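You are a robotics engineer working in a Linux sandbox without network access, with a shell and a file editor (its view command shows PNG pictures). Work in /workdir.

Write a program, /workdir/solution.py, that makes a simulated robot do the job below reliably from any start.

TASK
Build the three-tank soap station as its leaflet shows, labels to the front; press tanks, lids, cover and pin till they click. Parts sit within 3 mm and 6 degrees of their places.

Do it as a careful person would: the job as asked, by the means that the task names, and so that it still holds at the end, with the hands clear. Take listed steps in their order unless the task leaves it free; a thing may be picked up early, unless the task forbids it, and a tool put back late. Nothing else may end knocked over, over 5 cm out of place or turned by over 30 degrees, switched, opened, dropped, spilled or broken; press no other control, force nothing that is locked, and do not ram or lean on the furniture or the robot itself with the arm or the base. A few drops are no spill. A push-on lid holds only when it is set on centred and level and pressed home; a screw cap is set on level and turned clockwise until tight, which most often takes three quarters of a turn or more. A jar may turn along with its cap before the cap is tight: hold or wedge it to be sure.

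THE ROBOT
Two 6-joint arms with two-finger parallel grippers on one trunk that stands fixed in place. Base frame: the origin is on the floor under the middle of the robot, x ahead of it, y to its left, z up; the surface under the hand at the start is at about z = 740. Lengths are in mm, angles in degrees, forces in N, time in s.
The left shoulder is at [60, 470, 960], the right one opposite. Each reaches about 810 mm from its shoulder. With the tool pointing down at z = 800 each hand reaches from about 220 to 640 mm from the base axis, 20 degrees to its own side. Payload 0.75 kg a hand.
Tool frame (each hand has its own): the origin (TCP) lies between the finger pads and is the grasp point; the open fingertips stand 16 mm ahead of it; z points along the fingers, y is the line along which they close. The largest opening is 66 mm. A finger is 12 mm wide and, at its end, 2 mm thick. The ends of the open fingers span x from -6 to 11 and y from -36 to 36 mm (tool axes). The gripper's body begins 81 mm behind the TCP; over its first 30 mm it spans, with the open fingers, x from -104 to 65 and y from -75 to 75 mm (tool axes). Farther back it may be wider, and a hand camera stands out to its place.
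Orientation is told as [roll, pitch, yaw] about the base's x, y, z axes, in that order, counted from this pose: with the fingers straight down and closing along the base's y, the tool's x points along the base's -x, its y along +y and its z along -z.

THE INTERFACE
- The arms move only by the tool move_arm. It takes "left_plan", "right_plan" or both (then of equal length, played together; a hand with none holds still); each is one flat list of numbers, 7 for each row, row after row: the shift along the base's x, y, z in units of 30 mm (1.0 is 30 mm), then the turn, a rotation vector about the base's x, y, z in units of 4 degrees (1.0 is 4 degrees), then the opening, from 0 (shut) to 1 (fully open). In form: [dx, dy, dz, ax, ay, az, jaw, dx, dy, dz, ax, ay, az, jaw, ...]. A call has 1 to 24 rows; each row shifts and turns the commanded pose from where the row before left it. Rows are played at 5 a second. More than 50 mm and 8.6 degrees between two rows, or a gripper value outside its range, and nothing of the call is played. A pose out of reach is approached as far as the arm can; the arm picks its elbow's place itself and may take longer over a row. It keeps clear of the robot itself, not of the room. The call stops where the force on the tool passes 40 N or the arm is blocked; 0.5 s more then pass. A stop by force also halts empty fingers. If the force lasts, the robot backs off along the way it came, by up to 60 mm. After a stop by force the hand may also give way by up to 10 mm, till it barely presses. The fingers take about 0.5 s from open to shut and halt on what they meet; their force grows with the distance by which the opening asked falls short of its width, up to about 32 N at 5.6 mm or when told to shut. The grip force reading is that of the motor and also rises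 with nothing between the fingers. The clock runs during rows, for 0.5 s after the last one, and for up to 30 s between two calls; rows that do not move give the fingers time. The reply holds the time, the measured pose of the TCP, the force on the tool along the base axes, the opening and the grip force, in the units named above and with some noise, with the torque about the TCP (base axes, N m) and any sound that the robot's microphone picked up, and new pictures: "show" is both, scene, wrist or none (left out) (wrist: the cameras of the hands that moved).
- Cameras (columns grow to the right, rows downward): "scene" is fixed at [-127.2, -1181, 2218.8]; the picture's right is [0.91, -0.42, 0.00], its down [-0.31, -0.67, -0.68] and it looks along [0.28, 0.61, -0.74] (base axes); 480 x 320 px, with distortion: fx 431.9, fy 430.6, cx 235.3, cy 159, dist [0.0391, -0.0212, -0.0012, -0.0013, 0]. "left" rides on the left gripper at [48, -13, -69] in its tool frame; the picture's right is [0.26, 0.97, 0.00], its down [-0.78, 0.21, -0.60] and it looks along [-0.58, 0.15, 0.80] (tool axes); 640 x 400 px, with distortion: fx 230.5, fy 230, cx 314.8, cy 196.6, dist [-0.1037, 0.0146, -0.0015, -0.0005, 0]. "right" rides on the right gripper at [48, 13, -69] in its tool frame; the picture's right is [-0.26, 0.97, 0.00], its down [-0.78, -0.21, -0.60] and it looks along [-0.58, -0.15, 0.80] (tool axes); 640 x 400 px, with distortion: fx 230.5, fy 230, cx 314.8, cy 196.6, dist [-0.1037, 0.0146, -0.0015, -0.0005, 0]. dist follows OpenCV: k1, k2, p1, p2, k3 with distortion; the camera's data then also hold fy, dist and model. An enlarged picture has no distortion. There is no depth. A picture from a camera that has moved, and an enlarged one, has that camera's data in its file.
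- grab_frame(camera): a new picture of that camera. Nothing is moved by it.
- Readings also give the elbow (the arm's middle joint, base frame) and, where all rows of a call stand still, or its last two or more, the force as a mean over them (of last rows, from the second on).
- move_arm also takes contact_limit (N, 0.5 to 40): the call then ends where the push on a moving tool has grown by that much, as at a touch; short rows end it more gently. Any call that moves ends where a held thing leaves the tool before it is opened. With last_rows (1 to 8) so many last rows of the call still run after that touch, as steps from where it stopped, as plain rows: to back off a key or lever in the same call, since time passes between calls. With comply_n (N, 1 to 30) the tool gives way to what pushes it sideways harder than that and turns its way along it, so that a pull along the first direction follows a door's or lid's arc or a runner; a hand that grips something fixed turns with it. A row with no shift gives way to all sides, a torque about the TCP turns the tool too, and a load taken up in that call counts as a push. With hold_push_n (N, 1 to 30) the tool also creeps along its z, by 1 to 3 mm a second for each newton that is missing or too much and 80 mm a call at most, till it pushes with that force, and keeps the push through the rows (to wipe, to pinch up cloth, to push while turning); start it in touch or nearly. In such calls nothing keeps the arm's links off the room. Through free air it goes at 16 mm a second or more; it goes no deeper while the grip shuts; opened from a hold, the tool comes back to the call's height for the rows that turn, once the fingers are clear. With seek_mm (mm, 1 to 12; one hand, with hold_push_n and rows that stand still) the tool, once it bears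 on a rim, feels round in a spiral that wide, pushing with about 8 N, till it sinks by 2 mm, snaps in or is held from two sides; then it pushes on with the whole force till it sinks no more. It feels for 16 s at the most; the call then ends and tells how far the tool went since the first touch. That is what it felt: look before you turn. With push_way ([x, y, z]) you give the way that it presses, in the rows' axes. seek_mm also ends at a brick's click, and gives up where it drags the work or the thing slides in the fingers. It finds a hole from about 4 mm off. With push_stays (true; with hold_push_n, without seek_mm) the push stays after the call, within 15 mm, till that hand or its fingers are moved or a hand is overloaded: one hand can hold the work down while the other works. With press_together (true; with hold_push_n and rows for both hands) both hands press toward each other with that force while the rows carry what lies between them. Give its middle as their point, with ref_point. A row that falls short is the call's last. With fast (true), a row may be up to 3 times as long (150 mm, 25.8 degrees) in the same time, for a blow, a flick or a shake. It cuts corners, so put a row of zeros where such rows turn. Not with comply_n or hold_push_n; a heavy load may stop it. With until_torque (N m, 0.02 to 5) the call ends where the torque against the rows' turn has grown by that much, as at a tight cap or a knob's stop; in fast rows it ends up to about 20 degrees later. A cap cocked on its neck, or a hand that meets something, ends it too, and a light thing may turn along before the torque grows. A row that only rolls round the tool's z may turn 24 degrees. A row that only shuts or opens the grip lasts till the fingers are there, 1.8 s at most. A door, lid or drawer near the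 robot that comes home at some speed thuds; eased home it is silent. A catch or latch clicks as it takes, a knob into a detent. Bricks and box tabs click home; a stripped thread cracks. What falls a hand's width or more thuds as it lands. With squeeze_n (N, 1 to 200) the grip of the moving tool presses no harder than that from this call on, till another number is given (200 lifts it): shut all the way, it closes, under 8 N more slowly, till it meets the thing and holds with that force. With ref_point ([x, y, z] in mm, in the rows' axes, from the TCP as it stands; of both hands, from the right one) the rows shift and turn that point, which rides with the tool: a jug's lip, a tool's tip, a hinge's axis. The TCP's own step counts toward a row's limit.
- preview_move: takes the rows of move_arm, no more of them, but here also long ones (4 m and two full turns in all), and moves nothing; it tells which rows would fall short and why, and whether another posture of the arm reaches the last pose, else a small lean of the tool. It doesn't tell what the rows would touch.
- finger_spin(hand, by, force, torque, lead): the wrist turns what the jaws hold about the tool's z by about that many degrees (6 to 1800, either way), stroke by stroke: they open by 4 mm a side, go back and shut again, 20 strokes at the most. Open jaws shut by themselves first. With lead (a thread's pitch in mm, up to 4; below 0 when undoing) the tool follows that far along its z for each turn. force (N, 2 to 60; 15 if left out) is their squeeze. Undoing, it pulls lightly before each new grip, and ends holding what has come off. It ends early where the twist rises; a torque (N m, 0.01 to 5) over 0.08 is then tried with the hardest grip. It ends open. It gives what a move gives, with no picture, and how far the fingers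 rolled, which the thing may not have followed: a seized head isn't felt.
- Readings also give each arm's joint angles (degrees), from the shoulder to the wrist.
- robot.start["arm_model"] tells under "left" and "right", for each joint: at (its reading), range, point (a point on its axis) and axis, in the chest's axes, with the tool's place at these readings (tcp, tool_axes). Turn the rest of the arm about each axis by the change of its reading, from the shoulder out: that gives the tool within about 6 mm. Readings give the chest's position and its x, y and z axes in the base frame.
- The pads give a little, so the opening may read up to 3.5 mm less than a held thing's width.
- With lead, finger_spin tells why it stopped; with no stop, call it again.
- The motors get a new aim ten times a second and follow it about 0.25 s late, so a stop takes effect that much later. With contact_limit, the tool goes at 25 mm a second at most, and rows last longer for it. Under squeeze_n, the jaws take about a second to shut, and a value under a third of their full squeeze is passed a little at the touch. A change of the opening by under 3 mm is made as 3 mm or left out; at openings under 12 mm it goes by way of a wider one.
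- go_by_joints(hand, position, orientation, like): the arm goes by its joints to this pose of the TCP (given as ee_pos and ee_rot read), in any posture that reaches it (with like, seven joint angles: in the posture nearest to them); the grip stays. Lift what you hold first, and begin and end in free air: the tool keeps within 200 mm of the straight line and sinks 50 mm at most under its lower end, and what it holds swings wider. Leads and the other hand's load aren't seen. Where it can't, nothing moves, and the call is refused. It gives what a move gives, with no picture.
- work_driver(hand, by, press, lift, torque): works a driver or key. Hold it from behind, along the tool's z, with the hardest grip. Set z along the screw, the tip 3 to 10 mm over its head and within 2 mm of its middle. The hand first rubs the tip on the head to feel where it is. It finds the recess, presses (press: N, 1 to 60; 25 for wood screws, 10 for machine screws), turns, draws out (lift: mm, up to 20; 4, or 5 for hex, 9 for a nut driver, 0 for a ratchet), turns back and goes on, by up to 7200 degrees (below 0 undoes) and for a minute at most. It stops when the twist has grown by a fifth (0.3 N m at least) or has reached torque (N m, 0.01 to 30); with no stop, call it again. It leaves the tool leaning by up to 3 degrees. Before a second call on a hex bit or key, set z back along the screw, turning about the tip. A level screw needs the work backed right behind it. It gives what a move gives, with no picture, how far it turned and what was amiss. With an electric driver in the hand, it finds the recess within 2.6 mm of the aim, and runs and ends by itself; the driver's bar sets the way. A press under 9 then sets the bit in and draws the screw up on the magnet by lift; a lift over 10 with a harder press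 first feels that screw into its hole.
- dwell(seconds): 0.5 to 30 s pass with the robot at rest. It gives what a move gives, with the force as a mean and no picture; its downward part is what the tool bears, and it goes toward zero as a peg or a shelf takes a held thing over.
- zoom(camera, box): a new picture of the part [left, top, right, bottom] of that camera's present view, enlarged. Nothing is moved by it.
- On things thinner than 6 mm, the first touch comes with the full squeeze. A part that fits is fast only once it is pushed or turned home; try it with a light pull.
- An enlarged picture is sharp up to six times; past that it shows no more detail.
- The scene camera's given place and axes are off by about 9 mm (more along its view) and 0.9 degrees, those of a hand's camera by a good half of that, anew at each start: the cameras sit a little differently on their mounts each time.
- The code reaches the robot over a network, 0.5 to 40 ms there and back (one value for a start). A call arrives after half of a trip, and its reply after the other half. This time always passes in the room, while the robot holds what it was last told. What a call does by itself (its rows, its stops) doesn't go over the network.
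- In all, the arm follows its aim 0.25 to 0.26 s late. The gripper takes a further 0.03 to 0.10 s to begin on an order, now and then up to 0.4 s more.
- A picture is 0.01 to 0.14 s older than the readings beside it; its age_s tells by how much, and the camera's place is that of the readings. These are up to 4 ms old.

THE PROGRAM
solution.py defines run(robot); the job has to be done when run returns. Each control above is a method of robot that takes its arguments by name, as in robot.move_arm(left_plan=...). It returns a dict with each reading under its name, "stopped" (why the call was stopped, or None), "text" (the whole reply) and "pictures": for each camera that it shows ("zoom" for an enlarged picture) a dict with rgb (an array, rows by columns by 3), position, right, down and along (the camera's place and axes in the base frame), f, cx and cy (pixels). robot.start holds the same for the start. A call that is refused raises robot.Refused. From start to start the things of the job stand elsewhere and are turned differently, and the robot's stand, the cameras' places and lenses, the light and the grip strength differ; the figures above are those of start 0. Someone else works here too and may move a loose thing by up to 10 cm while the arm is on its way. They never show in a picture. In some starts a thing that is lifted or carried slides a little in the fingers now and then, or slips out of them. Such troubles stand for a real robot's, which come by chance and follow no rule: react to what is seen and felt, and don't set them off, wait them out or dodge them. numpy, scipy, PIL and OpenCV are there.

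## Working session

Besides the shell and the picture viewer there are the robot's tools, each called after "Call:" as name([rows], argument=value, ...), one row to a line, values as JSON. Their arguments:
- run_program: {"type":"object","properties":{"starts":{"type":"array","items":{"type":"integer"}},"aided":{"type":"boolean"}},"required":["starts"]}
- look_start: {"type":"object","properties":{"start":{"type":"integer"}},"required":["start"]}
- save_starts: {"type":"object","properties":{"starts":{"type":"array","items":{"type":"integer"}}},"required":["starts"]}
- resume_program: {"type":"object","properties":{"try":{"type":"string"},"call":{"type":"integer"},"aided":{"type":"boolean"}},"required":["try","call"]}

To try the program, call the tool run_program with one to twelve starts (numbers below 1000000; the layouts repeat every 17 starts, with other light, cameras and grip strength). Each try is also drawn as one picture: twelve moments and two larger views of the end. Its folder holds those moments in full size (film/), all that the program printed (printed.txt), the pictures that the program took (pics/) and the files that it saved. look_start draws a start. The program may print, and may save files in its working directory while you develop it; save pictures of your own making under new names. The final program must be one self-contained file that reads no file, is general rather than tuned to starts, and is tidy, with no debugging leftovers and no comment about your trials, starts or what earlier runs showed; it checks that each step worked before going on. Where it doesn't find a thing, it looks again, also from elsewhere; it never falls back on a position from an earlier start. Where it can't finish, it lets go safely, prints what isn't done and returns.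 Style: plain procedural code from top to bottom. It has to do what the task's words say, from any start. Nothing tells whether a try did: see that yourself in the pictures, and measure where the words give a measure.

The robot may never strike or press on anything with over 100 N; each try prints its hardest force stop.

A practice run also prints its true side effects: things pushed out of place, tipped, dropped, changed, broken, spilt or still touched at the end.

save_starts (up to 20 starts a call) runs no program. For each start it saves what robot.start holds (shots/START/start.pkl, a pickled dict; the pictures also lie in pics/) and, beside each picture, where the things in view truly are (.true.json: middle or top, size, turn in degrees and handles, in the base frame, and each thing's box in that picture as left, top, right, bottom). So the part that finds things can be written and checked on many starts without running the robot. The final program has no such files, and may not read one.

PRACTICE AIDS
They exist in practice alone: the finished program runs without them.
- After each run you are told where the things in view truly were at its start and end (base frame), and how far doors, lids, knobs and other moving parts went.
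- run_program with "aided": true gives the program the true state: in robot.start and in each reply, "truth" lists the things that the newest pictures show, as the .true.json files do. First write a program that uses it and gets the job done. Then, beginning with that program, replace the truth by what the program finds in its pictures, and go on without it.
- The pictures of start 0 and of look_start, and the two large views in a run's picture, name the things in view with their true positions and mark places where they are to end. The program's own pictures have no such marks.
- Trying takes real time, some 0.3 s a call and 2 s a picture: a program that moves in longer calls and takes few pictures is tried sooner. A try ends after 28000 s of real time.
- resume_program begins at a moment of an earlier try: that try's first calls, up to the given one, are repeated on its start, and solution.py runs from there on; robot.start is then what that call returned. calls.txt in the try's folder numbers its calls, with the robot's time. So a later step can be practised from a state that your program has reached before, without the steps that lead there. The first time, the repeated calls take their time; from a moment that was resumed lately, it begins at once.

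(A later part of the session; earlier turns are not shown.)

```bash
cd /workdir && cat src/30_vision.py src/40_motion.py
```

```text
# ----------------------------------------------------------------------------
# Pictures, and fitting a shape's edges to them
# ----------------------------------------------------------------------------

def camera_of(picture):
    u, _, vt = np.linalg.svd(np.array([picture["right"], picture["down"], picture["along"]]).T)
    return pose(picture["position"], u @ vt)


def make_view(picture, T, cast, fingers):
    """A picture without distortion, with its camera's pose and colour cast, and the fingers before it."""
    rgb, f = np.asarray(picture["rgb"]), picture["f"]
    K = np.array([[f, 0, picture["cx"]], [0, picture.get("fy", f), picture["cy"]], [0, 0, 1.0]])
    if picture.get("dist") is not None:
        maps = cv2.initUndistortRectifyMap(K, np.array(picture["dist"], float), None, K,
                                           rgb.shape[1::-1], cv2.CV_32FC1)
        rgb = cv2.remap(rgb, *maps, cv2.INTER_CUBIC, borderMode=cv2.BORDER_REPLICATE)
    return Record(rgb=rgb, K=K, T=T, cast=cast, fingers=fingers, size=np.array(rgb.shape[1::-1]), cache={})


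def halved(view, times=1):
    for _ in range(times):
        if "half" not in view.cache:
            rgb = cv2.pyrDown(view.rgb)
            view.cache["half"] = Record(rgb=rgb, K=view.K * [[0.5], [0.5], [1]], cast=view.cast, fingers=view.fingers,
                                        size=np.array(rgb.shape[1::-1]), cache={})
        view.cache["half"].T, view = view.T, view.cache["half"]
    return view


def project(view, points):
    p = (points - view.T[:3, 3]) @ view.T[:3, :3]
    return p[..., :2] / np.maximum(p[..., 2:], 1.0) * view.K[[0, 1], [0, 1]] + view.K[:2, 2], p[..., 2]


def rays(view, pixels):
    flat = (np.asarray(pixels, float) - view.K[:2, 2]) / view.K[[0, 1], [0, 1]]
    return np.concatenate([flat, np.ones_like(flat[..., :1])], -1) @ view.T[:3, :3].T


def in_picture(view, pixels, depth, margin=4):
    return (depth > 15) & np.all((pixels > margin) & (pixels < view.size - 1 - margin), -1)


def gradients(image, blur):
    image = cv2.GaussianBlur(image.astype(np.float32), (0, 0), blur)
    return [cv2.Sobel(image, cv2.CV_32F, *d, scale=1 / 8).reshape(*image.shape[:2], -1) for d in ((1, 0), (0, 1))]


def brightness_gradients(view):
    if "light" not in view.cache:
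        view.cache["light"] = gradients(100 * np.log(view.rgb + np.float32(40)), 1.0)
    return view.cache["light"]


def chroma(rgb):
    """Red and blue against green, as logarithms."""
    light = np.log(cv2.GaussianBlur(rgb.astype(np.float32), (0, 0), 1.0) + 8)
    return light[..., ::2] - light[..., 1:2]


def colour_map(view, colour):
    """How plainly each pixel has a colour, from 0 to 1."""
    if colour not in view.cache:
        red, blue = np.moveaxis(chroma(view.rgb) - np.float32(view.cast), -1, 0)
        lead = {"green": lambda: np.minimum(-red - 0.03, -blue + 0.02) / 0.15,
                "blue": lambda: np.minimum(-red - 0.04, blue) / 0.13,
                "red": lambda: (red + 1.1 * blue - 0.1) / 0.3,
                "orange": lambda: np.minimum(red + 0.1 * blue - 0.2, -blue - 0.3) / 0.17,
                "amber": lambda: np.minimum(((red - blue) * (view.rgb[..., 1] / np.float32(160) + 0.4) - 0.38) / 0.22,
                                            (red + 0.3 * blue + 0.02) / 0.08),
                "grey": lambda: (0.16 - np.hypot(red, blue)) / 0.09}[colour]()
        view.cache[colour] = np.clip(lead, 0, 1)
    return view.cache[colour]


def colour_gradients(view, colour):
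    if ("slope", colour) not in view.cache:
        view.cache["slope", colour] = gradients(colour_map(view, colour), 1.3)
    return view.cache["slope", colour]


def behind(view, points, others):
    """Which points the fingers or other things hide from the camera."""
    eye, hidden = view.T[:3, 3], np.zeros(len(points), bool)
    for shape, T in [(finger, view.T @ T) for finger, T in view.fingers] + list(others):
        lines, middle = points - eye, apply(T, shape.centre) - eye
        share = np.clip(lines @ middle / np.sum(lines * lines, 1), 0, 1)
        near = (np.linalg.norm(lines * share[:, None] - middle, axis=1) < shape.radius) & ~hidden
        if near.any():
            back = inv(T)
            hidden[near] = ray_hits(shape, apply(back, eye), apply(back, points[near]))
    return hidden


def visible_edges(shape, T, view, others=()):
    """The shape's edge samples that the view shows: where, which way, and whether on its outline."""
    eye = apply(inv(T), view.T[:3, 3])
    sight = unit(eye - shape.points)
    front1, front2 = np.sum(shape.n1 * sight, 1) > 0, np.sum(shape.n2 * sight, 1) > 0
    rim = front1 != front2
    index = np.flatnonzero((rim | (front1 & ~shape.smooth)) & in_picture(view, *project(view, apply(T, shape.points))))
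    sight, rim, points, tangent = sight[index], rim[index], shape.points[index], shape.tangent[index]
    n1, n2, bevel = shape.n1[index], shape.n2[index], shape.bevel[index, None]
    across = np.cross(tangent, sight)
    lengthwise = np.linalg.norm(across, axis=1) < 0.15
    across = unit(across) * np.where(np.sum(across * (n1 + n2), 1) < 0, -1, 1)[:, None]
    hidden = lengthwise | ray_hits(shape, eye, points + 0.5 * sight + 0.15 * unit(n1 + n2))
    outer = rim & ~ray_hits(shape, eye, points + 0.7 * across, far=9.0)
    points = points + bevel * (np.where(rim[:, None], across, unit(n1 + n2)) - n1 - n2)
    world = apply(T, points)
    keep = ~hidden & ~behind(view, world + 1.5 * sight @ T[:3, :3].T, others)
    world, across = world[keep], across[keep] @ T[:3, :3].T
    pixels, depth = project(view, world)
    way = unit(project(view, world + 0.1 * tangent[keep] @ T[:3, :3].T)[0] - pixels)
    normal = np.c_[-way[:, 1], way[:, 0]]
    normal *= np.where(np.sum(normal * (project(view, world + 0.1 * across)[0] - pixels), 1) < 0, -1, 1)[:, None]
    return Record(index=index[keep], points=points[keep], pixels=pixels, depth=depth, normal=normal,
                  outer=outer[keep], view=view)


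def sample_gradient(grads, edges, reach):
    """The gradient across and along each edge, on a line of pixels across it."""
    n, offsets = edges.normal[:, None], np.arange(-reach, reach + 1)[None, :, None]
    way = np.stack([-n[..., 1], n[..., 0]], -1)
    total = 0
    for side in (-1.5, 0, 1.5):
        at = (edges.pixels[:, None] + offsets * n + side * way).astype(np.float32)
        total = total + np.array([cv2.remap(g, at, None, cv2.INTER_LINEAR).reshape(*at.shape[:2], -1) for g in grads]) / 3
    return total[0] * n[..., :1] + total[1] * n[..., 1:], total[0] * way[..., :1] + total[1] * way[..., 1:]


def edge_candidates(edges, reach, colour, count=4):
    """The best few picture edges near each sample: offsets (px) and merits (0 to 1)."""
    across, along = sample_gradient(brightness_gradients(edges.view), edges, reach)
    strength = np.linalg.norm(across, axis=-1)
    merit = np.maximum(strength - 1.5 * np.linalg.norm(along, axis=-1) - 0.4, 0)
    merit = merit / (merit + 1.5)
    if colour:
        fall = -sample_gradient(colour_gradients(edges.view, colour), edges, reach)[0][..., 0]
        fall = np.maximum(fall, 0)
        merit = np.where(edges.outer[:, None], merit * (0.15 + fall / (fall + 0.04)), merit * 0.5)
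    left, middle, right = strength[:, :-2], strength[:, 1:-1], strength[:, 2:]
    merit = np.where((middle > left) & (middle >= right), merit[:, 1:-1], 0)
    offset = np.arange(1 - reach, reach) + np.clip(0.5 * (left - right) / np.minimum(left - 2 * middle + right, -1e-6), -.5, .5)
    best = np.argsort(-merit, axis=1)[:, :count]
    return np.take_along_axis(offset, best, 1), np.take_along_axis(merit, best, 1)


def pixel_slopes(edges, world, origin):
    """How each sample moves across its edge (px) with a step of the pose."""
    view = edges.view
    p = (world - view.T[:3, 3]) @ view.T[:3, :3]
    n = edges.normal * view.K[[0, 1], [0, 1]] / p[:, 2:]
    g = np.c_[n, -np.sum(n * p[:, :2], 1) / p[:, 2]] @ view.T[:3, :3].T
    return np.c_[g, np.cross(world - origin, g) * DEG]


def match_edges(edges, world, sigma):
    """Each sample's likeliest picture edge: its offset from the sample and a robust weight."""
    moved = np.sum((project(edges.view, world)[0] - edges.pixels) * edges.normal, 1)
    miss = edges.offsets - moved[:, None]
    weight = edges.merits / (1 + (miss / sigma) ** 2) ** 2
    best = np.argmax(weight, 1)[:, None]
    return np.take_along_axis(miss, best, 1)[:, 0], np.take_along_axis(weight, best, 1)[:, 0]


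def fit_pose(shape, T, views, prior, colour=None, others=(), reaches=(12, 6, 4), anchor=None):
    """Refines a pose on the views' edges, held toward the anchor by the prior's information."""
    anchor = T if anchor is None else anchor
    result = Record(T=T, info=np.zeros((6, 6)), score=0.0, count=0, worth=0.0)
    for reach in reaches:
        sets = [e for e in (visible_edges(shape, T, v, others) for v in views) if len(e.index) > 3]
        count = sum(len(e.index) for e in sets)
        if count < 12:
            return result
        for edges in sets:
            edges.offsets, edges.merits = edge_candidates(edges, reach + 1, colour)
        for sigma in np.array([0.6, 0.45, 0.3, 0.25]) * reach:
            H, g, total = np.zeros((6, 6)), np.zeros(6), 0.0
            for edges in sets:
                world = apply(T, edges.points)
                miss, weight = match_edges(edges, world, sigma)
                J = pixel_slopes(edges, world, T[:3, 3])
                share = weight * min(1.0, 60 / len(weight)) / max(0.5, sigma / 3) ** 2
                H, g, total = H + J.T @ (J * share[:, None]), g + J.T @ (share * miss), total + weight.sum()
            T = stepped(T, np.linalg.solve(H + prior, g + prior @ step_between(T, anchor)))
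    chance = sum(np.sum(np.where(edges.outer | (colour is None), 0.24, 0.12)) for edges in sets)
    return Record(T=T, info=H, score=total / count, count=count, worth=total - chance)


def edge_maps(view, spread, colour=None):
    """For 16 directions, how near each pixel is to an edge (or to the colour's outline) facing that way."""
    key = ("maps", spread, colour)
    if key not in view.cache:
        gx, gy = colour_gradients(view, colour) if colour else brightness_gradients(view)
        gx, gy, maps = gx.mean(-1), gy.mean(-1), []
        disc = cv2.getStructuringElement(cv2.MORPH_ELLIPSE, (2 * spread + 1,) * 2)
        for a in np.arange(16 if colour else 8) * np.pi / 8:
            c, s = np.float32(np.cos(a)), np.float32(np.sin(a))
            across, along = cv2.blur(gx * c + gy * s, (3, 3)), cv2.blur(np.abs(gy * c - gx * s), (3, 3))
            merit = np.maximum((-30 * across - 30 * along if colour else np.abs(across) - 1.5 * along) - 0.3, 0)
            maps.append(cv2.GaussianBlur(cv2.dilate(merit / (merit + 1.5), disc), (0, 0), 0.7 * spread))
        view.cache[key] = np.array(maps if colour else maps * 2)
    return view.cache[key]


def score_steps(edges, T, steps, spread, colour=None, most=250):
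    """How well the edges would lie on the picture after each of many steps of the pose."""
    use = np.flatnonzero(edges.outer) if colour else np.arange(len(edges.index))
    if len(use) < 8:
        return np.zeros(len(steps))
    use = use[::len(use) // most + 1]
    turns = Rotation.from_rotvec(steps[:, 3:] * DEG).as_matrix()
    world = (edges.points[use] @ T[:3, :3].T) @ turns.transpose(0, 2, 1) + (T[:3, 3] + steps[:, :3])[:, None]
    pixels, depth = project(edges.view, world)
    seen = in_picture(edges.view, pixels, depth)
    x, y = np.moveaxis(np.where(seen[..., None], pixels + 0.5, 0).astype(int), -1, 0)
    direction = np.round(np.arctan2(edges.normal[use, 1], edges.normal[use, 0]) * 8 / np.pi).astype(int) % 16
    return np.where(seen, edge_maps(edges.view, spread, colour)[direction, y, x], 0.15).mean(1)


def best_steps(shape, T, view, steps, spread, colour, others, count):
    """The poses after the best few of the steps that differ in the picture."""
    scores = score_steps(visible_edges(shape, T, view, others), T, steps, spread, colour)
    corners, found = shape.corners[::len(shape.corners) // 12 + 1], []
    for i in np.argsort(-scores)[:150]:
        guess = stepped(T, steps[i])
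        pixels = project(view, apply(guess, corners))[0]
        if all(np.median(np.linalg.norm(pixels - p, axis=1)) > 1.5 * spread for _, p in found):
            found.append((guess, pixels))
            if len(found) == count:
                break
    return [guess for guess, _ in found]


def search_pose(shape, T, view, cov, colour=None, others=(), tries=3, samples=1500):
    """A few likely poses round T, by random steps that narrow on the best."""
    rng, root = np.random.default_rng(1), np.linalg.cholesky(cov).T
    poses = best_steps(shape, T, view, rng.normal(size=(samples, 6)) @ root, 6, colour, others, tries)
    for k, spread in enumerate((6, 4, 2)):
        steps = rng.normal(size=(500, 6)) @ root * rng.random((500, 1)) * 0.4 / 2 ** k
        scores = [score_steps(visible_edges(shape, guess, view, others), guess, steps, spread, colour) for guess in poses]
        poses = [stepped(guess, steps[np.argsort(-score)[:4]].mean(0)) for guess, score in zip(poses, scores)]
    return poses


def coarseness(shape, T, cov, view):
    """How often to halve a view till the doubt of the pose spans a few pixels only."""
    depth = max(project(view, apply(T, shape.centre))[1], 40)
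    doubt = np.sqrt(np.diag(cov)[:3].max() + np.diag(cov)[3:].max() * (0.7 * shape.radius * DEG) ** 2)
    scale = view.K[0, 0] / depth
    return int(np.clip(min(np.log2(doubt * scale / 4), np.log2(shape.radius * scale / 22)), 0, 3))


def locate(shape, T, cov, views, colour=None, others=(), tries=2, samples=1500):
    """The best fit of a shape that is thought to be at T, with that covariance, in views from one place."""
    prior, fits = np.linalg.inv(cov), []
    coarse = coarseness(shape, T, cov, views[0])
    for guess in [T] + search_pose(shape, T, halved(views[0], coarse), cov, colour, others, tries, samples):
        steps = [halved(views[0], k) for k in range(coarse, 0, -1)]
        if len(views) > 1:
            closer = int(np.log2(views[-1].K[0, 0] / views[0].K[0, 0]))
            steps += [views[0]] + [halved(views[-1], k) for k in range(closer - 1, 0, -1)]
        for view in steps:
            guess = fit_pose(shape, guess, [view], prior, colour, others, (6, 4), T).T
        fit = fit_pose(shape, guess, views, prior, colour, others, (7, 4) if steps else (9, 6, 4), T)
        step = step_between(T, fit.T)
        fit.merit, fit.cov = fit.score - 0.003 * step @ prior @ step, np.linalg.inv(fit.info + prior)
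        fits.append(fit)
    return max(fits, key=lambda fit: fit.merit)


# ----------------------------------------------------------------------------
# Moving an arm. The joints lag their aim by sag and friction, which are learnt
# on the way; the aim is kept by counting the rows
# ----------------------------------------------------------------------------

FULL_WIDTH = 66.0
FRICTION = np.array([0.22, 0.85, 0.55, 0.3, 0.3, 0.3])        # degrees
STIFFNESS = np.array([3.5, 3.1, 6.5, 0.9, 2.0, 0.3])          # N m per degree


class Trouble(Exception):
    """A step did not go as planned."""


def make_arm(start, hand):
    shoulder = np.array(start["arm_model"][hand]["point"][1]) + [0, 0, round(start["chest position"][2])]
    joints = read_joints(start, hand, shoulder)
    side = 1 if hand == "left" else -1
    return Record(hand=hand, side=side, shoulder=shoulder, joints=joints, parked=np.array([12.0 * side, -25, 105, 0, 85, 0]),
                  aim=forward(joints)[0], lag=np.c_[np.zeros(6), FRICTION], lean=np.zeros(6),
                  lag_cov=np.array([np.diag([0.3, 0.1 * f]) for f in FRICTION]),
                  lens=start["pictures"][hand], camera=inv(read_pose(start, hand)) @ camera_of(start["pictures"][hand]),
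                  cast=np.median(chroma(start["pictures"][hand]["rgb"]), axis=(0, 1)), error=np.zeros(18), opening=FULL_WIDTH, width=FULL_WIDTH, held=None)


def take_readings(cell, reply):
    cell.heard, cell.reply = cell.heard + reply["text"], reply
    for arm in cell.arms:
        arm.joints = read_joints(reply, arm.hand, arm.shoulder)
        arm.width = reply[arm.hand + "_width"]


def base_pose(arm):
    return stepped(pose(arm.shoulder), arm.error[6:12])


def tool_pose(arm, joints=None):
    """Where the tool truly is at these readings, by the errors learnt so far."""
    return base_pose(arm) @ forward((arm.joints if joints is None else joints) + arm.error[:6])[0]


def joints_for(arm, T):
    return backward(inv(base_pose(arm)) @ T) - arm.error[:6]


def learn_lag(arm, travel):
    """One Kalman step for each joint that was last driven one way."""
    seen = backward(arm.aim) - arm.joints
    arm.lag_cov[:, 0, 0] += 0.003 + 0.002 * travel
    arm.lag_cov[:, 1, 1] += 0.0001 + 0.00005 * travel
    for j in np.flatnonzero(arm.lean):
        h, P = np.array([1, arm.lean[j]]), arm.lag_cov[j]
        gain = P @ h / (h @ P @ h + 0.1 ** 2)
        arm.lag[j] += gain * np.clip(seen[j] - h @ arm.lag[j], -1.5, 1.5)
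        arm.lag_cov[j] = P - np.outer(gain, h @ P)
    arm.lag[:, 1] = np.clip(arm.lag[:, 1], 0.3 * FRICTION, 2.5 * FRICTION)


def send_aims(cell, arm, aims, **options):
    """Plays tool poses as rows. Returns why the robot stopped, if it did."""
    poses = [arm.aim]
    for aim in aims:
        step = step_between(poses[-1], aim)
        count = int(max(np.linalg.norm(step[:3]) / 48, np.linalg.norm(step[3:]) / 8.3)) + 1
        poses += list(stepped(poses[-1], np.outer(np.arange(1, count + 1) / count, step)))
    poses = np.array(poses)
    rows = np.c_[step_between(poses[:-1], poses[1:]) / [30, 30, 30, 4, 4, 4], np.full(len(poses) - 1, arm.opening / FULL_WIDTH)]
    for first in range(0, len(rows), 24):
        reply = cell.robot.move_arm(**{arm.hand + "_plan": rows[first:first + 24].ravel().tolist()}, **options)
        take_readings(cell, reply)
        if reply["stopped"]:
            arm.aim = forward(arm.joints)[0]
            arm.lag_cov[:, 0, 0] += 0.3
            return reply["stopped"]
    arm.aim = poses[-1]
    return None


def drive(cell, arm, path, torque=None, **options):
    """Moves through joint angles, one a row. A torque is added when the tool is to press."""
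    start, reached, aims = arm.joints, arm.joints, []
    for joints in path:
        arm.lean = np.sign(joints - reached) * (np.abs(joints - reached) > 0.04)
        reached = np.where(arm.lean, joints, reached)
        aims.append(joints + arm.lag[:, 0] + arm.lag[:, 1] * arm.lean + (0 if torque is None else torque / STIFFNESS))
    stopped = send_aims(cell, arm, forward(np.array(aims))[0], **options)
    if stopped:
        raise Trouble(f"the {arm.hand} arm stopped: {stopped}")
    if torque is None:
        learn_lag(arm, np.abs(arm.joints - start).max())


def joint_path(start, end, speed=1.0):
    """Rows from one posture to another, slowing toward the end."""
    poses = forward(np.linspace(start, end, 9))[0]
    distance, angle = gap(poses[:-1], poses[1:])
    count = int(max(distance.max() / 36, angle.max() / 7) * 8 / speed) + 1
    shares = np.r_[np.arange(1, count), count - 0.4, count - 0.1, count] / count
    return start + np.outer(shares, end - start)


def torque_for(arm, force):
    return jacobian(arm.joints)[:3].T @ force / (1000 * DEG)


def move_tool(cell, arm, end, step=8.0):
    path = line_path(arm, end, step)
    if joint_room(path).min() < -5 or np.abs(np.diff(np.vstack([arm.joints, path]), axis=0)).max() > 25:
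        raise Trouble(f"the {arm.hand} arm cannot go straight there")
    drive(cell, arm, path)


def settle(cell, arm, T, within, tries=4):
    """Corrects the tool's pose till it is off by less than so many mm and degrees."""
    for _ in range(tries):
        if max(gap(tool_pose(arm), T)) < within:
            break
        move_tool(cell, arm, T, 4.0)


def set_jaw(cell, arm, opening):
    arm.opening = opening
    if stopped := send_aims(cell, arm, [arm.aim, arm.aim]):
        raise Trouble(f"the {arm.hand} hand stopped: {stopped}")


def line_path(arm, end, step=8.0):
    start = tool_pose(arm)
    distance, angle = gap(start, end)
    count = int(max(distance / step, angle * 4 / step)) + 1
    return joints_for(arm, stepped(start, np.outer(np.arange(1, count + 1) / count, step_between(start, end))))
```

```bash
cd /workdir && cat src/45_calib.py src/50_route.py src/55_kinds.py
```

```text
# ----------------------------------------------------------------------------
# Learning the robot's errors while it works: one Kalman filter over each arm's
# joint offsets, base and camera mount, and the places of stand and board
# ----------------------------------------------------------------------------

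ARM_DOUBT = (0.7, 0.7, 1, 2.5, 2.5, 2.5, 4, 4, 5, 0.4, 0.4, 0.4, 4, 4, 4, 0.35, 0.35, 0.35)
ARM_DRIFT = (0.01, 0.02, 0.02, 0.03, 0.03, 0.03, 0.1, 0.1, 0.1, 0, 0, 0, 0, 0, 0, 0, 0, 0)
UNMODELLED = covariance(0.3, 0.3, 0.3, 0.06, 0.06, 0.06)
ARM_SLOTS = {"left": slice(0, 18), "right": slice(18, 36)}
MARK_SLOTS = {"stand": slice(36, 39), "board": slice(39, 42)}
ON_PLANE = np.eye(6)[:, [0, 1, 5]]


def camera_pose(arm, joints, error=None):
    error = arm.error if error is None else error
    return (stepped(pose(arm.shoulder), error[..., 6:12]) @ forward(joints + error[..., :6])[0]
            @ stepped(arm.camera, error[..., 12:]))


def arm_view(arm, picture):
    arm.joints = joints_near(arm.joints, shifted(camera_of(picture) @ inv(arm.camera), -arm.shoulder))
    fingers = finger_blockers(inv(stepped(arm.camera, arm.error[12:])), arm.width)
    view = make_view(picture, camera_pose(arm, arm.joints), arm.cast, fingers)
    view.arm, view.joints = arm, arm.joints
    return view


def refresh(views):
    for view in views:
        view.T = camera_pose(view.arm, view.joints)


def photograph(cell, arm):
    return arm_view(arm, cell.robot.grab_frame(camera=arm.hand)["pictures"][arm.hand])


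def close_up(cell, arm, points, narrowest=110):
    """An enlarged view round some points, or none where they are not in the picture."""
    lens, local = arm.lens, apply(inv(camera_pose(arm, arm.joints)), points)
    flat = np.clip(local[:, :2] / np.maximum(local[:, 2:], 10), -1.6, 1.6)
    r2 = np.sum(flat ** 2, 1, keepdims=True)
    pixels = flat * (1 + lens["dist"][0] * r2 + lens["dist"][1] * r2 ** 2) * lens["f"] + [lens["cx"], lens["cy"]]
    size = np.array(np.shape(lens["rgb"])[1::-1])
    low, high = np.clip(pixels.min(0), 0, size), np.clip(pixels.max(0), 0, size)
    if np.any(high - low < 3):
        return []
    extent = size * np.clip(np.max((high - low + 24) / size), narrowest / size[0], 0.8)
    corner = np.clip((low + high - extent) / 2, 0, size - extent)
    reply = cell.robot.zoom(camera=arm.hand, box=np.r_[corner, corner + extent].astype(int).tolist())
    return [arm_view(arm, reply["pictures"]["zoom"])]


def sensitivity(view, T, on_tool=False):
    """How a thing at T would seem to shift with each of the filter's values."""
    arm, H = view.arm, np.zeros((6, 42))
    errors = arm.error + 0.01 * np.eye(18)
    H[:, ARM_SLOTS[arm.hand]] = step_between(T, view.T @ inv(camera_pose(arm, view.joints, errors)) @ T).T / 0.01
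    if on_tool:
        H[:, ARM_SLOTS[arm.hand]][:, :12] = 0
    return H


def move_mark(cell, name, T):
    """Corrects a mark's pose; the stand takes the fitted parts along, the board the loose ones."""
    change, cell.marks[name].T = T @ inv(cell.marks[name].T), T
    for part in cell.parts:
        if part.T is not None and part.fitted == (name == "stand"):
            part.T = change @ part.T


def learn(cell, H, cov, T, fit):
    gain = cell.cov @ H.T @ np.linalg.inv(cov)
    change = gain @ step_between(T, fit.T)
    cell.cov = cell.cov - gain @ (cov - fit.cov) @ gain.T
    cell.cov = (cell.cov + cell.cov.T) / 2
    for arm in cell.arms:
        arm.error = arm.error + change[ARM_SLOTS[arm.hand]]
    for name, slot in MARK_SLOTS.items():
        move_mark(cell, name, stepped(cell.marks[name].T, ON_PLANE @ change[slot]))


def doubt_mark(cell, name, shift, angle):
    slot = MARK_SLOTS[name]
    cell.cov[slot, slot] += covariance(shift, shift, angle)


def sight_fingers(cell, views):
    """Learns from the open fingers how the camera sits on the hand."""
    refresh(views)
    arm = views[0].arm
    T = tool_pose(arm, views[0].joints)
    H = sensitivity(views[0], T, on_tool=True)
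    cov = H @ cell.cov @ H.T + covariance(0.15, 0.15, 0.15, 0.15, 0.15, 0.15)
    bare = [Record(**{**vars(view), "fingers": [], "cache": {}}) for view in views]
    fit = locate(fingers_shape(arm.width), T, cov, bare, tries=4)
    if fit.score > 0.35:
        learn(cell, H, cov, T, fit)
    return fit.score > 0.35


def sight_mark(cell, name, views, others, least=0.35):
    """Learns from the stand or the board where the camera truly is. Gives its pose as these views show it."""
    refresh(views)
    mark, slot = cell.marks[name], ARM_SLOTS[views[0].arm.hand]
    cell.cov[slot, slot] += covariance(*ARM_DRIFT)
    H = sensitivity(views[0], mark.T)
    H[:, MARK_SLOTS[name]] = ON_PLANE
    cov = H @ cell.cov @ H.T + UNMODELLED
    lost = np.trace(cov[:3, :3]) > 5 ** 2
    fit = locate(mark.shape, mark.T, cov, views, others=others, tries=4 if lost else 1, samples=5000 if lost else 500)
    note(name, views[0].arm.hand, round(fit.score, 2), fit.count, step_between(mark.T, fit.T), np.sqrt(np.diag(cov)))
    if fit.score < least or fit.count < 60:
        return None
    from_camera = inv(views[0].T) @ fit.T
    learn(cell, H, cov, mark.T, fit)
    refresh(views)
    return views[0].T @ from_camera


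# ----------------------------------------------------------------------------
# Keeping clear of things: the hand's outline, routes and places to look from
# ----------------------------------------------------------------------------

TABLE_Z, BOARD_Z = 740.0, 750.0
ROOM = make_shape([box(0, 1500, -1200, 1200, 600, TABLE_Z), box(-400, 205, -700, 700, 600, 836),
                   box(-60, 165, 370, 570, 600, 1010), box(-60, 165, -570, -370, 600, 1010),
                   box(-400, -80, -200, 200, 600, 1800)], 500)
BEHIND_BOARD = make_shape([solid([(x, y, z) for x, z in ((170, -10), (270, 290), (600, 290), (600, -10))
                                  for y in (60, 560)]), box(165, 400, -650, -350, -10, 35)], 500)
HAND_BODY = surface_points([box(-38, 38, -76, 76, -100, -81), box(-36, 26, -24, 24, -138, -100),
                            box(-106, -58, -24, 24, -128, -90), box(-58, -36, -20, 20, -135, -112),
                            lathe(0, 0, (36, -138), (38, -225))], 12)
FINGER_POINTS = np.vstack([(p := surface_points(FINGERS[1].solids, 2.5))[p[:, 2] > -8],
                           (p := surface_points(FINGERS[1].solids, 7))[p[:, 2] <= -8]])


@functools.lru_cache(maxsize=64)
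def hand_points(side, opening):
    """The hand's outline in the tool's frame, and the slack that each point needs."""
    finger = FINGER_POINTS + [0, opening / 2, 0]
    points = np.vstack([finger, finger * [1, -1, 1], HAND_BODY, [[48, -13 * side, -69]]])
    slack = np.r_[np.tile(0.04 * np.maximum(-finger[:, 2], 0), 2), np.full(len(HAND_BODY), 4), 19]
    return points, slack


def arm_clearance(arm, joints, obstacles, opening, load=None, enough=15.0):
    """How far the hand, the forearm and the points of a load stay from the obstacles in each posture."""
    T, places, _ = forward(joints + arm.error[:6])
    points, slack = hand_points(arm.side, opening)
    if load is not None:
        points, slack = np.vstack([points, load]), np.r_[slack, np.zeros(len(load))]
    forearm = places[:, 2, None] + np.linspace(0.3, 1, 8)[:, None] * (places[:, 3] - places[:, 2])[:, None]
    world = np.concatenate([apply(base_pose(arm) @ T, points), apply(base_pose(arm), forearm)], 1)
    return clearance(world, np.r_[slack, np.full(8, 42)], obstacles, enough)


def things_in_sight(cell, *but):
    """Shapes and poses of all that is known to stand about, other than what is named or held."""
    things = [*cell.marks.values(), *cell.parts]
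    left_out = [id(thing) for thing in (*but, *(arm.held for arm in cell.arms))]
    return [(thing.shape, thing.T) for thing in things if thing.T is not None and id(thing) not in left_out]


def obstacles_of(cell, *but):
    return [(ROOM, np.eye(4)), (BEHIND_BOARD, cell.marks["board"].T)] + things_in_sight(cell, *but)


def load_points(arm):
    return None if arm.held is None else apply(arm.in_hand, arm.held.kind.points)


def raised(joints, degrees):
    return np.clip(joints + [0, -degrees, 0.4 * degrees, 0, 0, 0], JOINT_LOW, JOINT_HIGH)


def find_route(cell, arm, goal):
    """Postures to pass on a free way to the goal: straight, over the top, or by random detours."""
    obstacles, load, start = obstacles_of(cell), load_points(arm), arm.joints
    width = max(arm.opening, arm.width)
    ends = arm_clearance(arm, np.array([start, goal]), obstacles, width, load, 25.0)

    def free(a, b, near_a, near_b):
        count = int(np.abs(b - a) @ [9, 9, 7, 4, 4, 2] / 14) + 3
        path = np.linspace(a, b, count)
        way = np.linspace(0, 14.0 * count, count)
        need = np.minimum(20, np.minimum(near_a - 1.5 + 0.05 * way, near_b - 1.5 + 0.05 * way[::-1]))
        return all(np.all(arm_clearance(arm, path[k::4], obstacles, width, load, 25.0) >= need[k::4])
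                   for k in range(min(4, count)))

    def tucked(joints):
        return np.r_[joints[0], arm.parked[1:3], joints[3:]]

    rng, routes = np.random.default_rng(2), [[]]
    for degrees in (8, 16, 28):
        routes += [[raised(goal, degrees)], [raised(start, degrees)], [raised(start, degrees), raised(goal, degrees)]]
    routes += [[raised(start, d), tucked(start), tucked(goal), raised(goal, d)] for d in (20, 8, 0)]
    for _ in range(60):
        first, last = (np.clip(raised(q, 12) + rng.normal(size=6) * 10, JOINT_LOW, JOINT_HIGH) for q in (start, goal))
        routes.append([first, tucked(first), tucked(last), last])
    for route in routes:
        stops, room = [start, *route, goal], [ends[0], *[25] * len(route), ends[1]]
        if all(free(stops[k], stops[k + 1], room[k], room[k + 1]) for k in range(len(stops) - 1)):
            return stops
    raise Trouble(f"no free way for the {arm.hand} arm")


def travel(cell, arm, goal):
    """Takes an arm to a posture through free air, with the other arm parked."""
    other = cell.arms[arm is cell.arms[0]]
    if goal is not arm.parked and np.abs(other.joints - other.parked).max() > 10:
        travel(cell, other, other.parked)
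    stops = find_route(cell, arm, goal)
    drive(cell, arm, np.vstack([joint_path(a, b) for a, b in zip(stops, stops[1:])]))


def sphere_directions(count):
    z, angle = 1 - (2 * np.arange(count) + 1) / count, np.arange(count) * np.pi * (3 - 5 ** 0.5)
    return np.c_[np.sqrt(1 - z * z) * np.cos(angle), np.sqrt(1 - z * z) * np.sin(angle), z]


def frames_along(z):
    """Rotations whose third axes are these directions."""
    x = unit(np.cross([0.01, 1, 0.02], z))
    return np.stack([x, np.cross(z, x), z], -1)


def viewpoint(cell, arm, target, toward, distance, but=(), twist=None):
    """A free posture from which the camera sees the target, as nearly from that side as may be."""
    sides = sphere_directions(300)
    sides = sides[(sides @ unit(np.array(toward, float)) > 0.6) & (sides[:, 2] > 0.1)]
    blockers = [thing for thing in things_in_sight(cell, *but) if thing[0] is not BOARD]
    for shape, T in blockers:
        sides = sides[~ray_hits(shape, apply(inv(T), target), apply(inv(T), target + distance * sides))]
    sides = np.repeat(sides, 12, axis=0)
    R = frames_along(-sides) @ turn(EZ, 30.0 * np.arange(len(sides))) @ turn(EX, -22)
    joints = joints_for(arm, pose(target + distance * sides, R) @ inv(stepped(arm.camera, arm.error[12:])))
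    cost = 150 * np.arccos(np.clip(sides @ unit(np.array(toward, float)), -1, 1))
    cost += 0.12 * np.abs(joints - arm.joints)[:, 3:].sum(1) if twist is None else np.abs(joints[:, 5] - twist) / 3
    order = [i for i in np.argsort(cost) if joint_room(joints[i]) > 3]
    for first in range(0, len(order), 20):
        batch = joints[order[first:first + 20]]
        free = arm_clearance(arm, batch, obstacles_of(cell), arm.opening, load_points(arm), 25.0) > 22
        if free.any():
            return batch[free][0]
    return None


def blockers_for(cell, arm, *but):
    """What may hide a thing from this hand's camera."""
    held = [] if arm.held is None or any(arm.held is b for b in but) else [(arm.held.shape, tool_pose(arm) @ arm.in_hand)]
    return held + things_in_sight(cell, *but)


def sight_marks(cell, arm, views):
    return [sight_mark(cell, name, views, blockers_for(cell, arm, mark)) for name, mark in cell.marks.items()]


# ----------------------------------------------------------------------------
# What is known of each kind of part: how it lies, is held and goes in
# ----------------------------------------------------------------------------

PAD = np.array([3.0, 0, 11])        # the middle of the pads' hold, in the tool's frame


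def make_grips(shape, holds):
    """Tool poses in the part's frame: each hold (point, closing line, width, cost) from all round."""
    frames, widths, costs = [], [], []
    for point, line, width, cost in holds:
        for y in (np.array(line, float), -np.array(line, float)):
            z = turn(y, np.arange(0, 360, 10)) @ -EZ
            R = np.stack([np.cross(y, z), np.broadcast_to(y, z.shape), z], -1)
            T = pose(point - R @ PAD, R)
            free = clearance(apply(T, hand_points(0, width + 2)[0]), 0.0, [(shape, np.eye(4))]) > 0.3
            frames += list(T[free])
            widths += [width] * free.sum()
            costs += [cost] * free.sum()
    return Record(T=np.array(frames), width=np.array(widths, float), cost=np.array(costs, float))


def rest_pose(shape, down):
    """The part lying on the plane z = 0, that side down and its middle over the origin."""
    R = Rotation.align_vectors([-EZ], [unit(np.array(down, float))])[0].as_matrix()
    return pose(-(R @ shape.centre) * [1, 1, 0] - EZ * (shape.corners @ R[2]).min(), R)


def make_kind(name, parts, area, symmetry, downs, steady, holds, seat, depth, press=None):
    """Downs: the sides it may lie on, of which the steady ones will do to put it down.
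    Seat: its place in the stand. Depth: how far above that it first meets it. Press: where to press it."""
    shape = make_shape(parts, 1.5)
    rests = np.array([rest_pose(shape, down) for down in downs])
    return Record(name=name, shape=shape, sketch=make_shape(parts, 4), points=surface_points(shape.solids, 5), rests=rests, steady=rests[list(steady)],
                  turns=pose(R=turn(EZ, np.arange(symmetry) * 360 / symmetry)), grips=make_grips(shape, holds),
                  area=area, seat=np.array(seat, float), depth=depth, press=press)


PAN = make_kind("drip pan", pan_parts(), (5000, 60000), 1, [-EZ, (0.06, 0, 1)], [0],
                [((-51, 0, 9), EY, 29, 0), ((34.7, 0, 10), EX, 2.5, 25), ((-34.7, 35, 10), EX, 2.5, 25),
                 ((-34.7, -35, 10), EX, 2.5, 25)], (-4, 0, 10), 0)
PUMP = make_kind("pump", pump_parts(), (100, 5000), 24, [-EZ, (1, 0, -0.227), EZ], [1],
                 [((0, 0, 45), EY, 16, 0), ((0, 0, 22), EY, 20, 5)], (5, 0, 46), 32)
PLATE = make_kind("push plate", plate_parts(), (250, 5000), 1, [-EZ, -EX, (1, 0, -0.78), EY, -EY, EZ, EX], [1, 0],
                  [((0, 0, 32), EY, 44, 2), ((-4, 0, 30), EY, 44, 0), ((-5, 0, 22), EY, 44, 2), ((0, 0, 32), EX, 19.5, 20),
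                   ((-5, 15, 20), EX, 9.3, 25), ((-5, -15, 20), EX, 9.3, 25)], (-32.2, 0, 50), 15.1)
TANK = make_kind("tank", tank_parts(), (1300, 15000), 1, [-EZ, -EX, EX, EY, -EY, EZ], [0, 1, 2, 3, 4],
                 [((0, 0, 86), EX, 46, 0), ((0, 0, 65), EX, 46, 3), ((0, 0, 86), EY, 52, 2), ((0, 0, 55), EY, 52, 4),
                  ((0, 0, 20), EX, 46, 12), ((0, 0, 20), EY, 52, 12),
                  ((0, -14, 86), EX, 46, 8), ((0, 14, 86), EX, 46, 8), ((-14, 0, 86), EY, 52, 10),
                  ((-21.85, 0, 89), EX, 2.3, 25), ((21.85, 0, 89), EX, 2.3, 25)],
                 (5, 0, 81.8), 16.2, [(-21.85, 0, 98), (0, -24.85, 98), (0, 24.85, 98), (21.85, 0, 98)])
LID = make_kind("lid", lid_parts(), (700, 7000), 2, [-EZ, EZ, (1, 0, -0.38), (0, 1, -0.38), EX, EY], [0, 1],
                [((0, 0, 13), EX, 46, 0), ((0, 0, 13), EY, 52, 2), ((0, -14, 13), EX, 46, 8), ((0, 14, 13), EX, 46, 8),
                 ((-12, 0, 13), EY, 52, 10), ((12, 0, 13), EY, 52, 10)], (5, 0, 172), 7.8, [(0, 0, 17)])
COVER = make_kind("top cover", cover_parts(), (4000, 50000), 2, [(0.63, 0, -1), -EZ, (0.87, 0, 1), EX], [0],
                  [((0, y, 19), EX, 50, abs(y) / 3) for y in (0, -25, 25)]
                  + [((0, 0, 30), line, 20, 8) for line in turn(EZ, np.arange(0, 180, 22.5)) @ EX],
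                  (5, 0, 186), 14, [(0, -95, 23), (0, 95, 23)])
PIN = make_kind("lock pin", pin_parts(), (100, 3000), 2, [(1, 0, 0.186), (1, 0, -0.32), EZ, EY], [0],
                [((x, 0, 21), EY, 26, 4 * abs(x)) for x in (-4, -2.5, -1, 1, 2.5, 4)] + [((0, 0, 28), EX, 5.8, 3)],
                (5, 0, 211), 11, [(0, 0, 36)])
BAYS = (("green", "soap", 60), ("orange", "lotion", 0), ("blue", "gel", -60))


def make_part(name, kind, colour, y=0):
    return Record(name=name, kind=kind, shape=kind.shape, colour=colour, seat=pose(kind.seat + y * EY), T=None,
                  last=None, sure=False, fitted=False, shunned=[])


def make_parts():
    """All parts, in the leaflet's order."""
    parts = [make_part(PAN.name, PAN, None)]
    parts += [make_part(f"{soap} pump", PUMP, None, y) for _, soap, y in BAYS]
    parts += [make_part(f"{colour} push plate", PLATE, colour, y) for colour, _, y in BAYS]
    parts += [make_part(f"{soap} tank", TANK, colour.replace("orange", "amber"), y) for colour, soap, y in BAYS]
    parts += [make_part(f"{soap} lid", LID, colour, y) for colour, soap, y in BAYS]
    return parts + [make_part(COVER.name, COVER, None), make_part(PIN.name, PIN, "red")]
```

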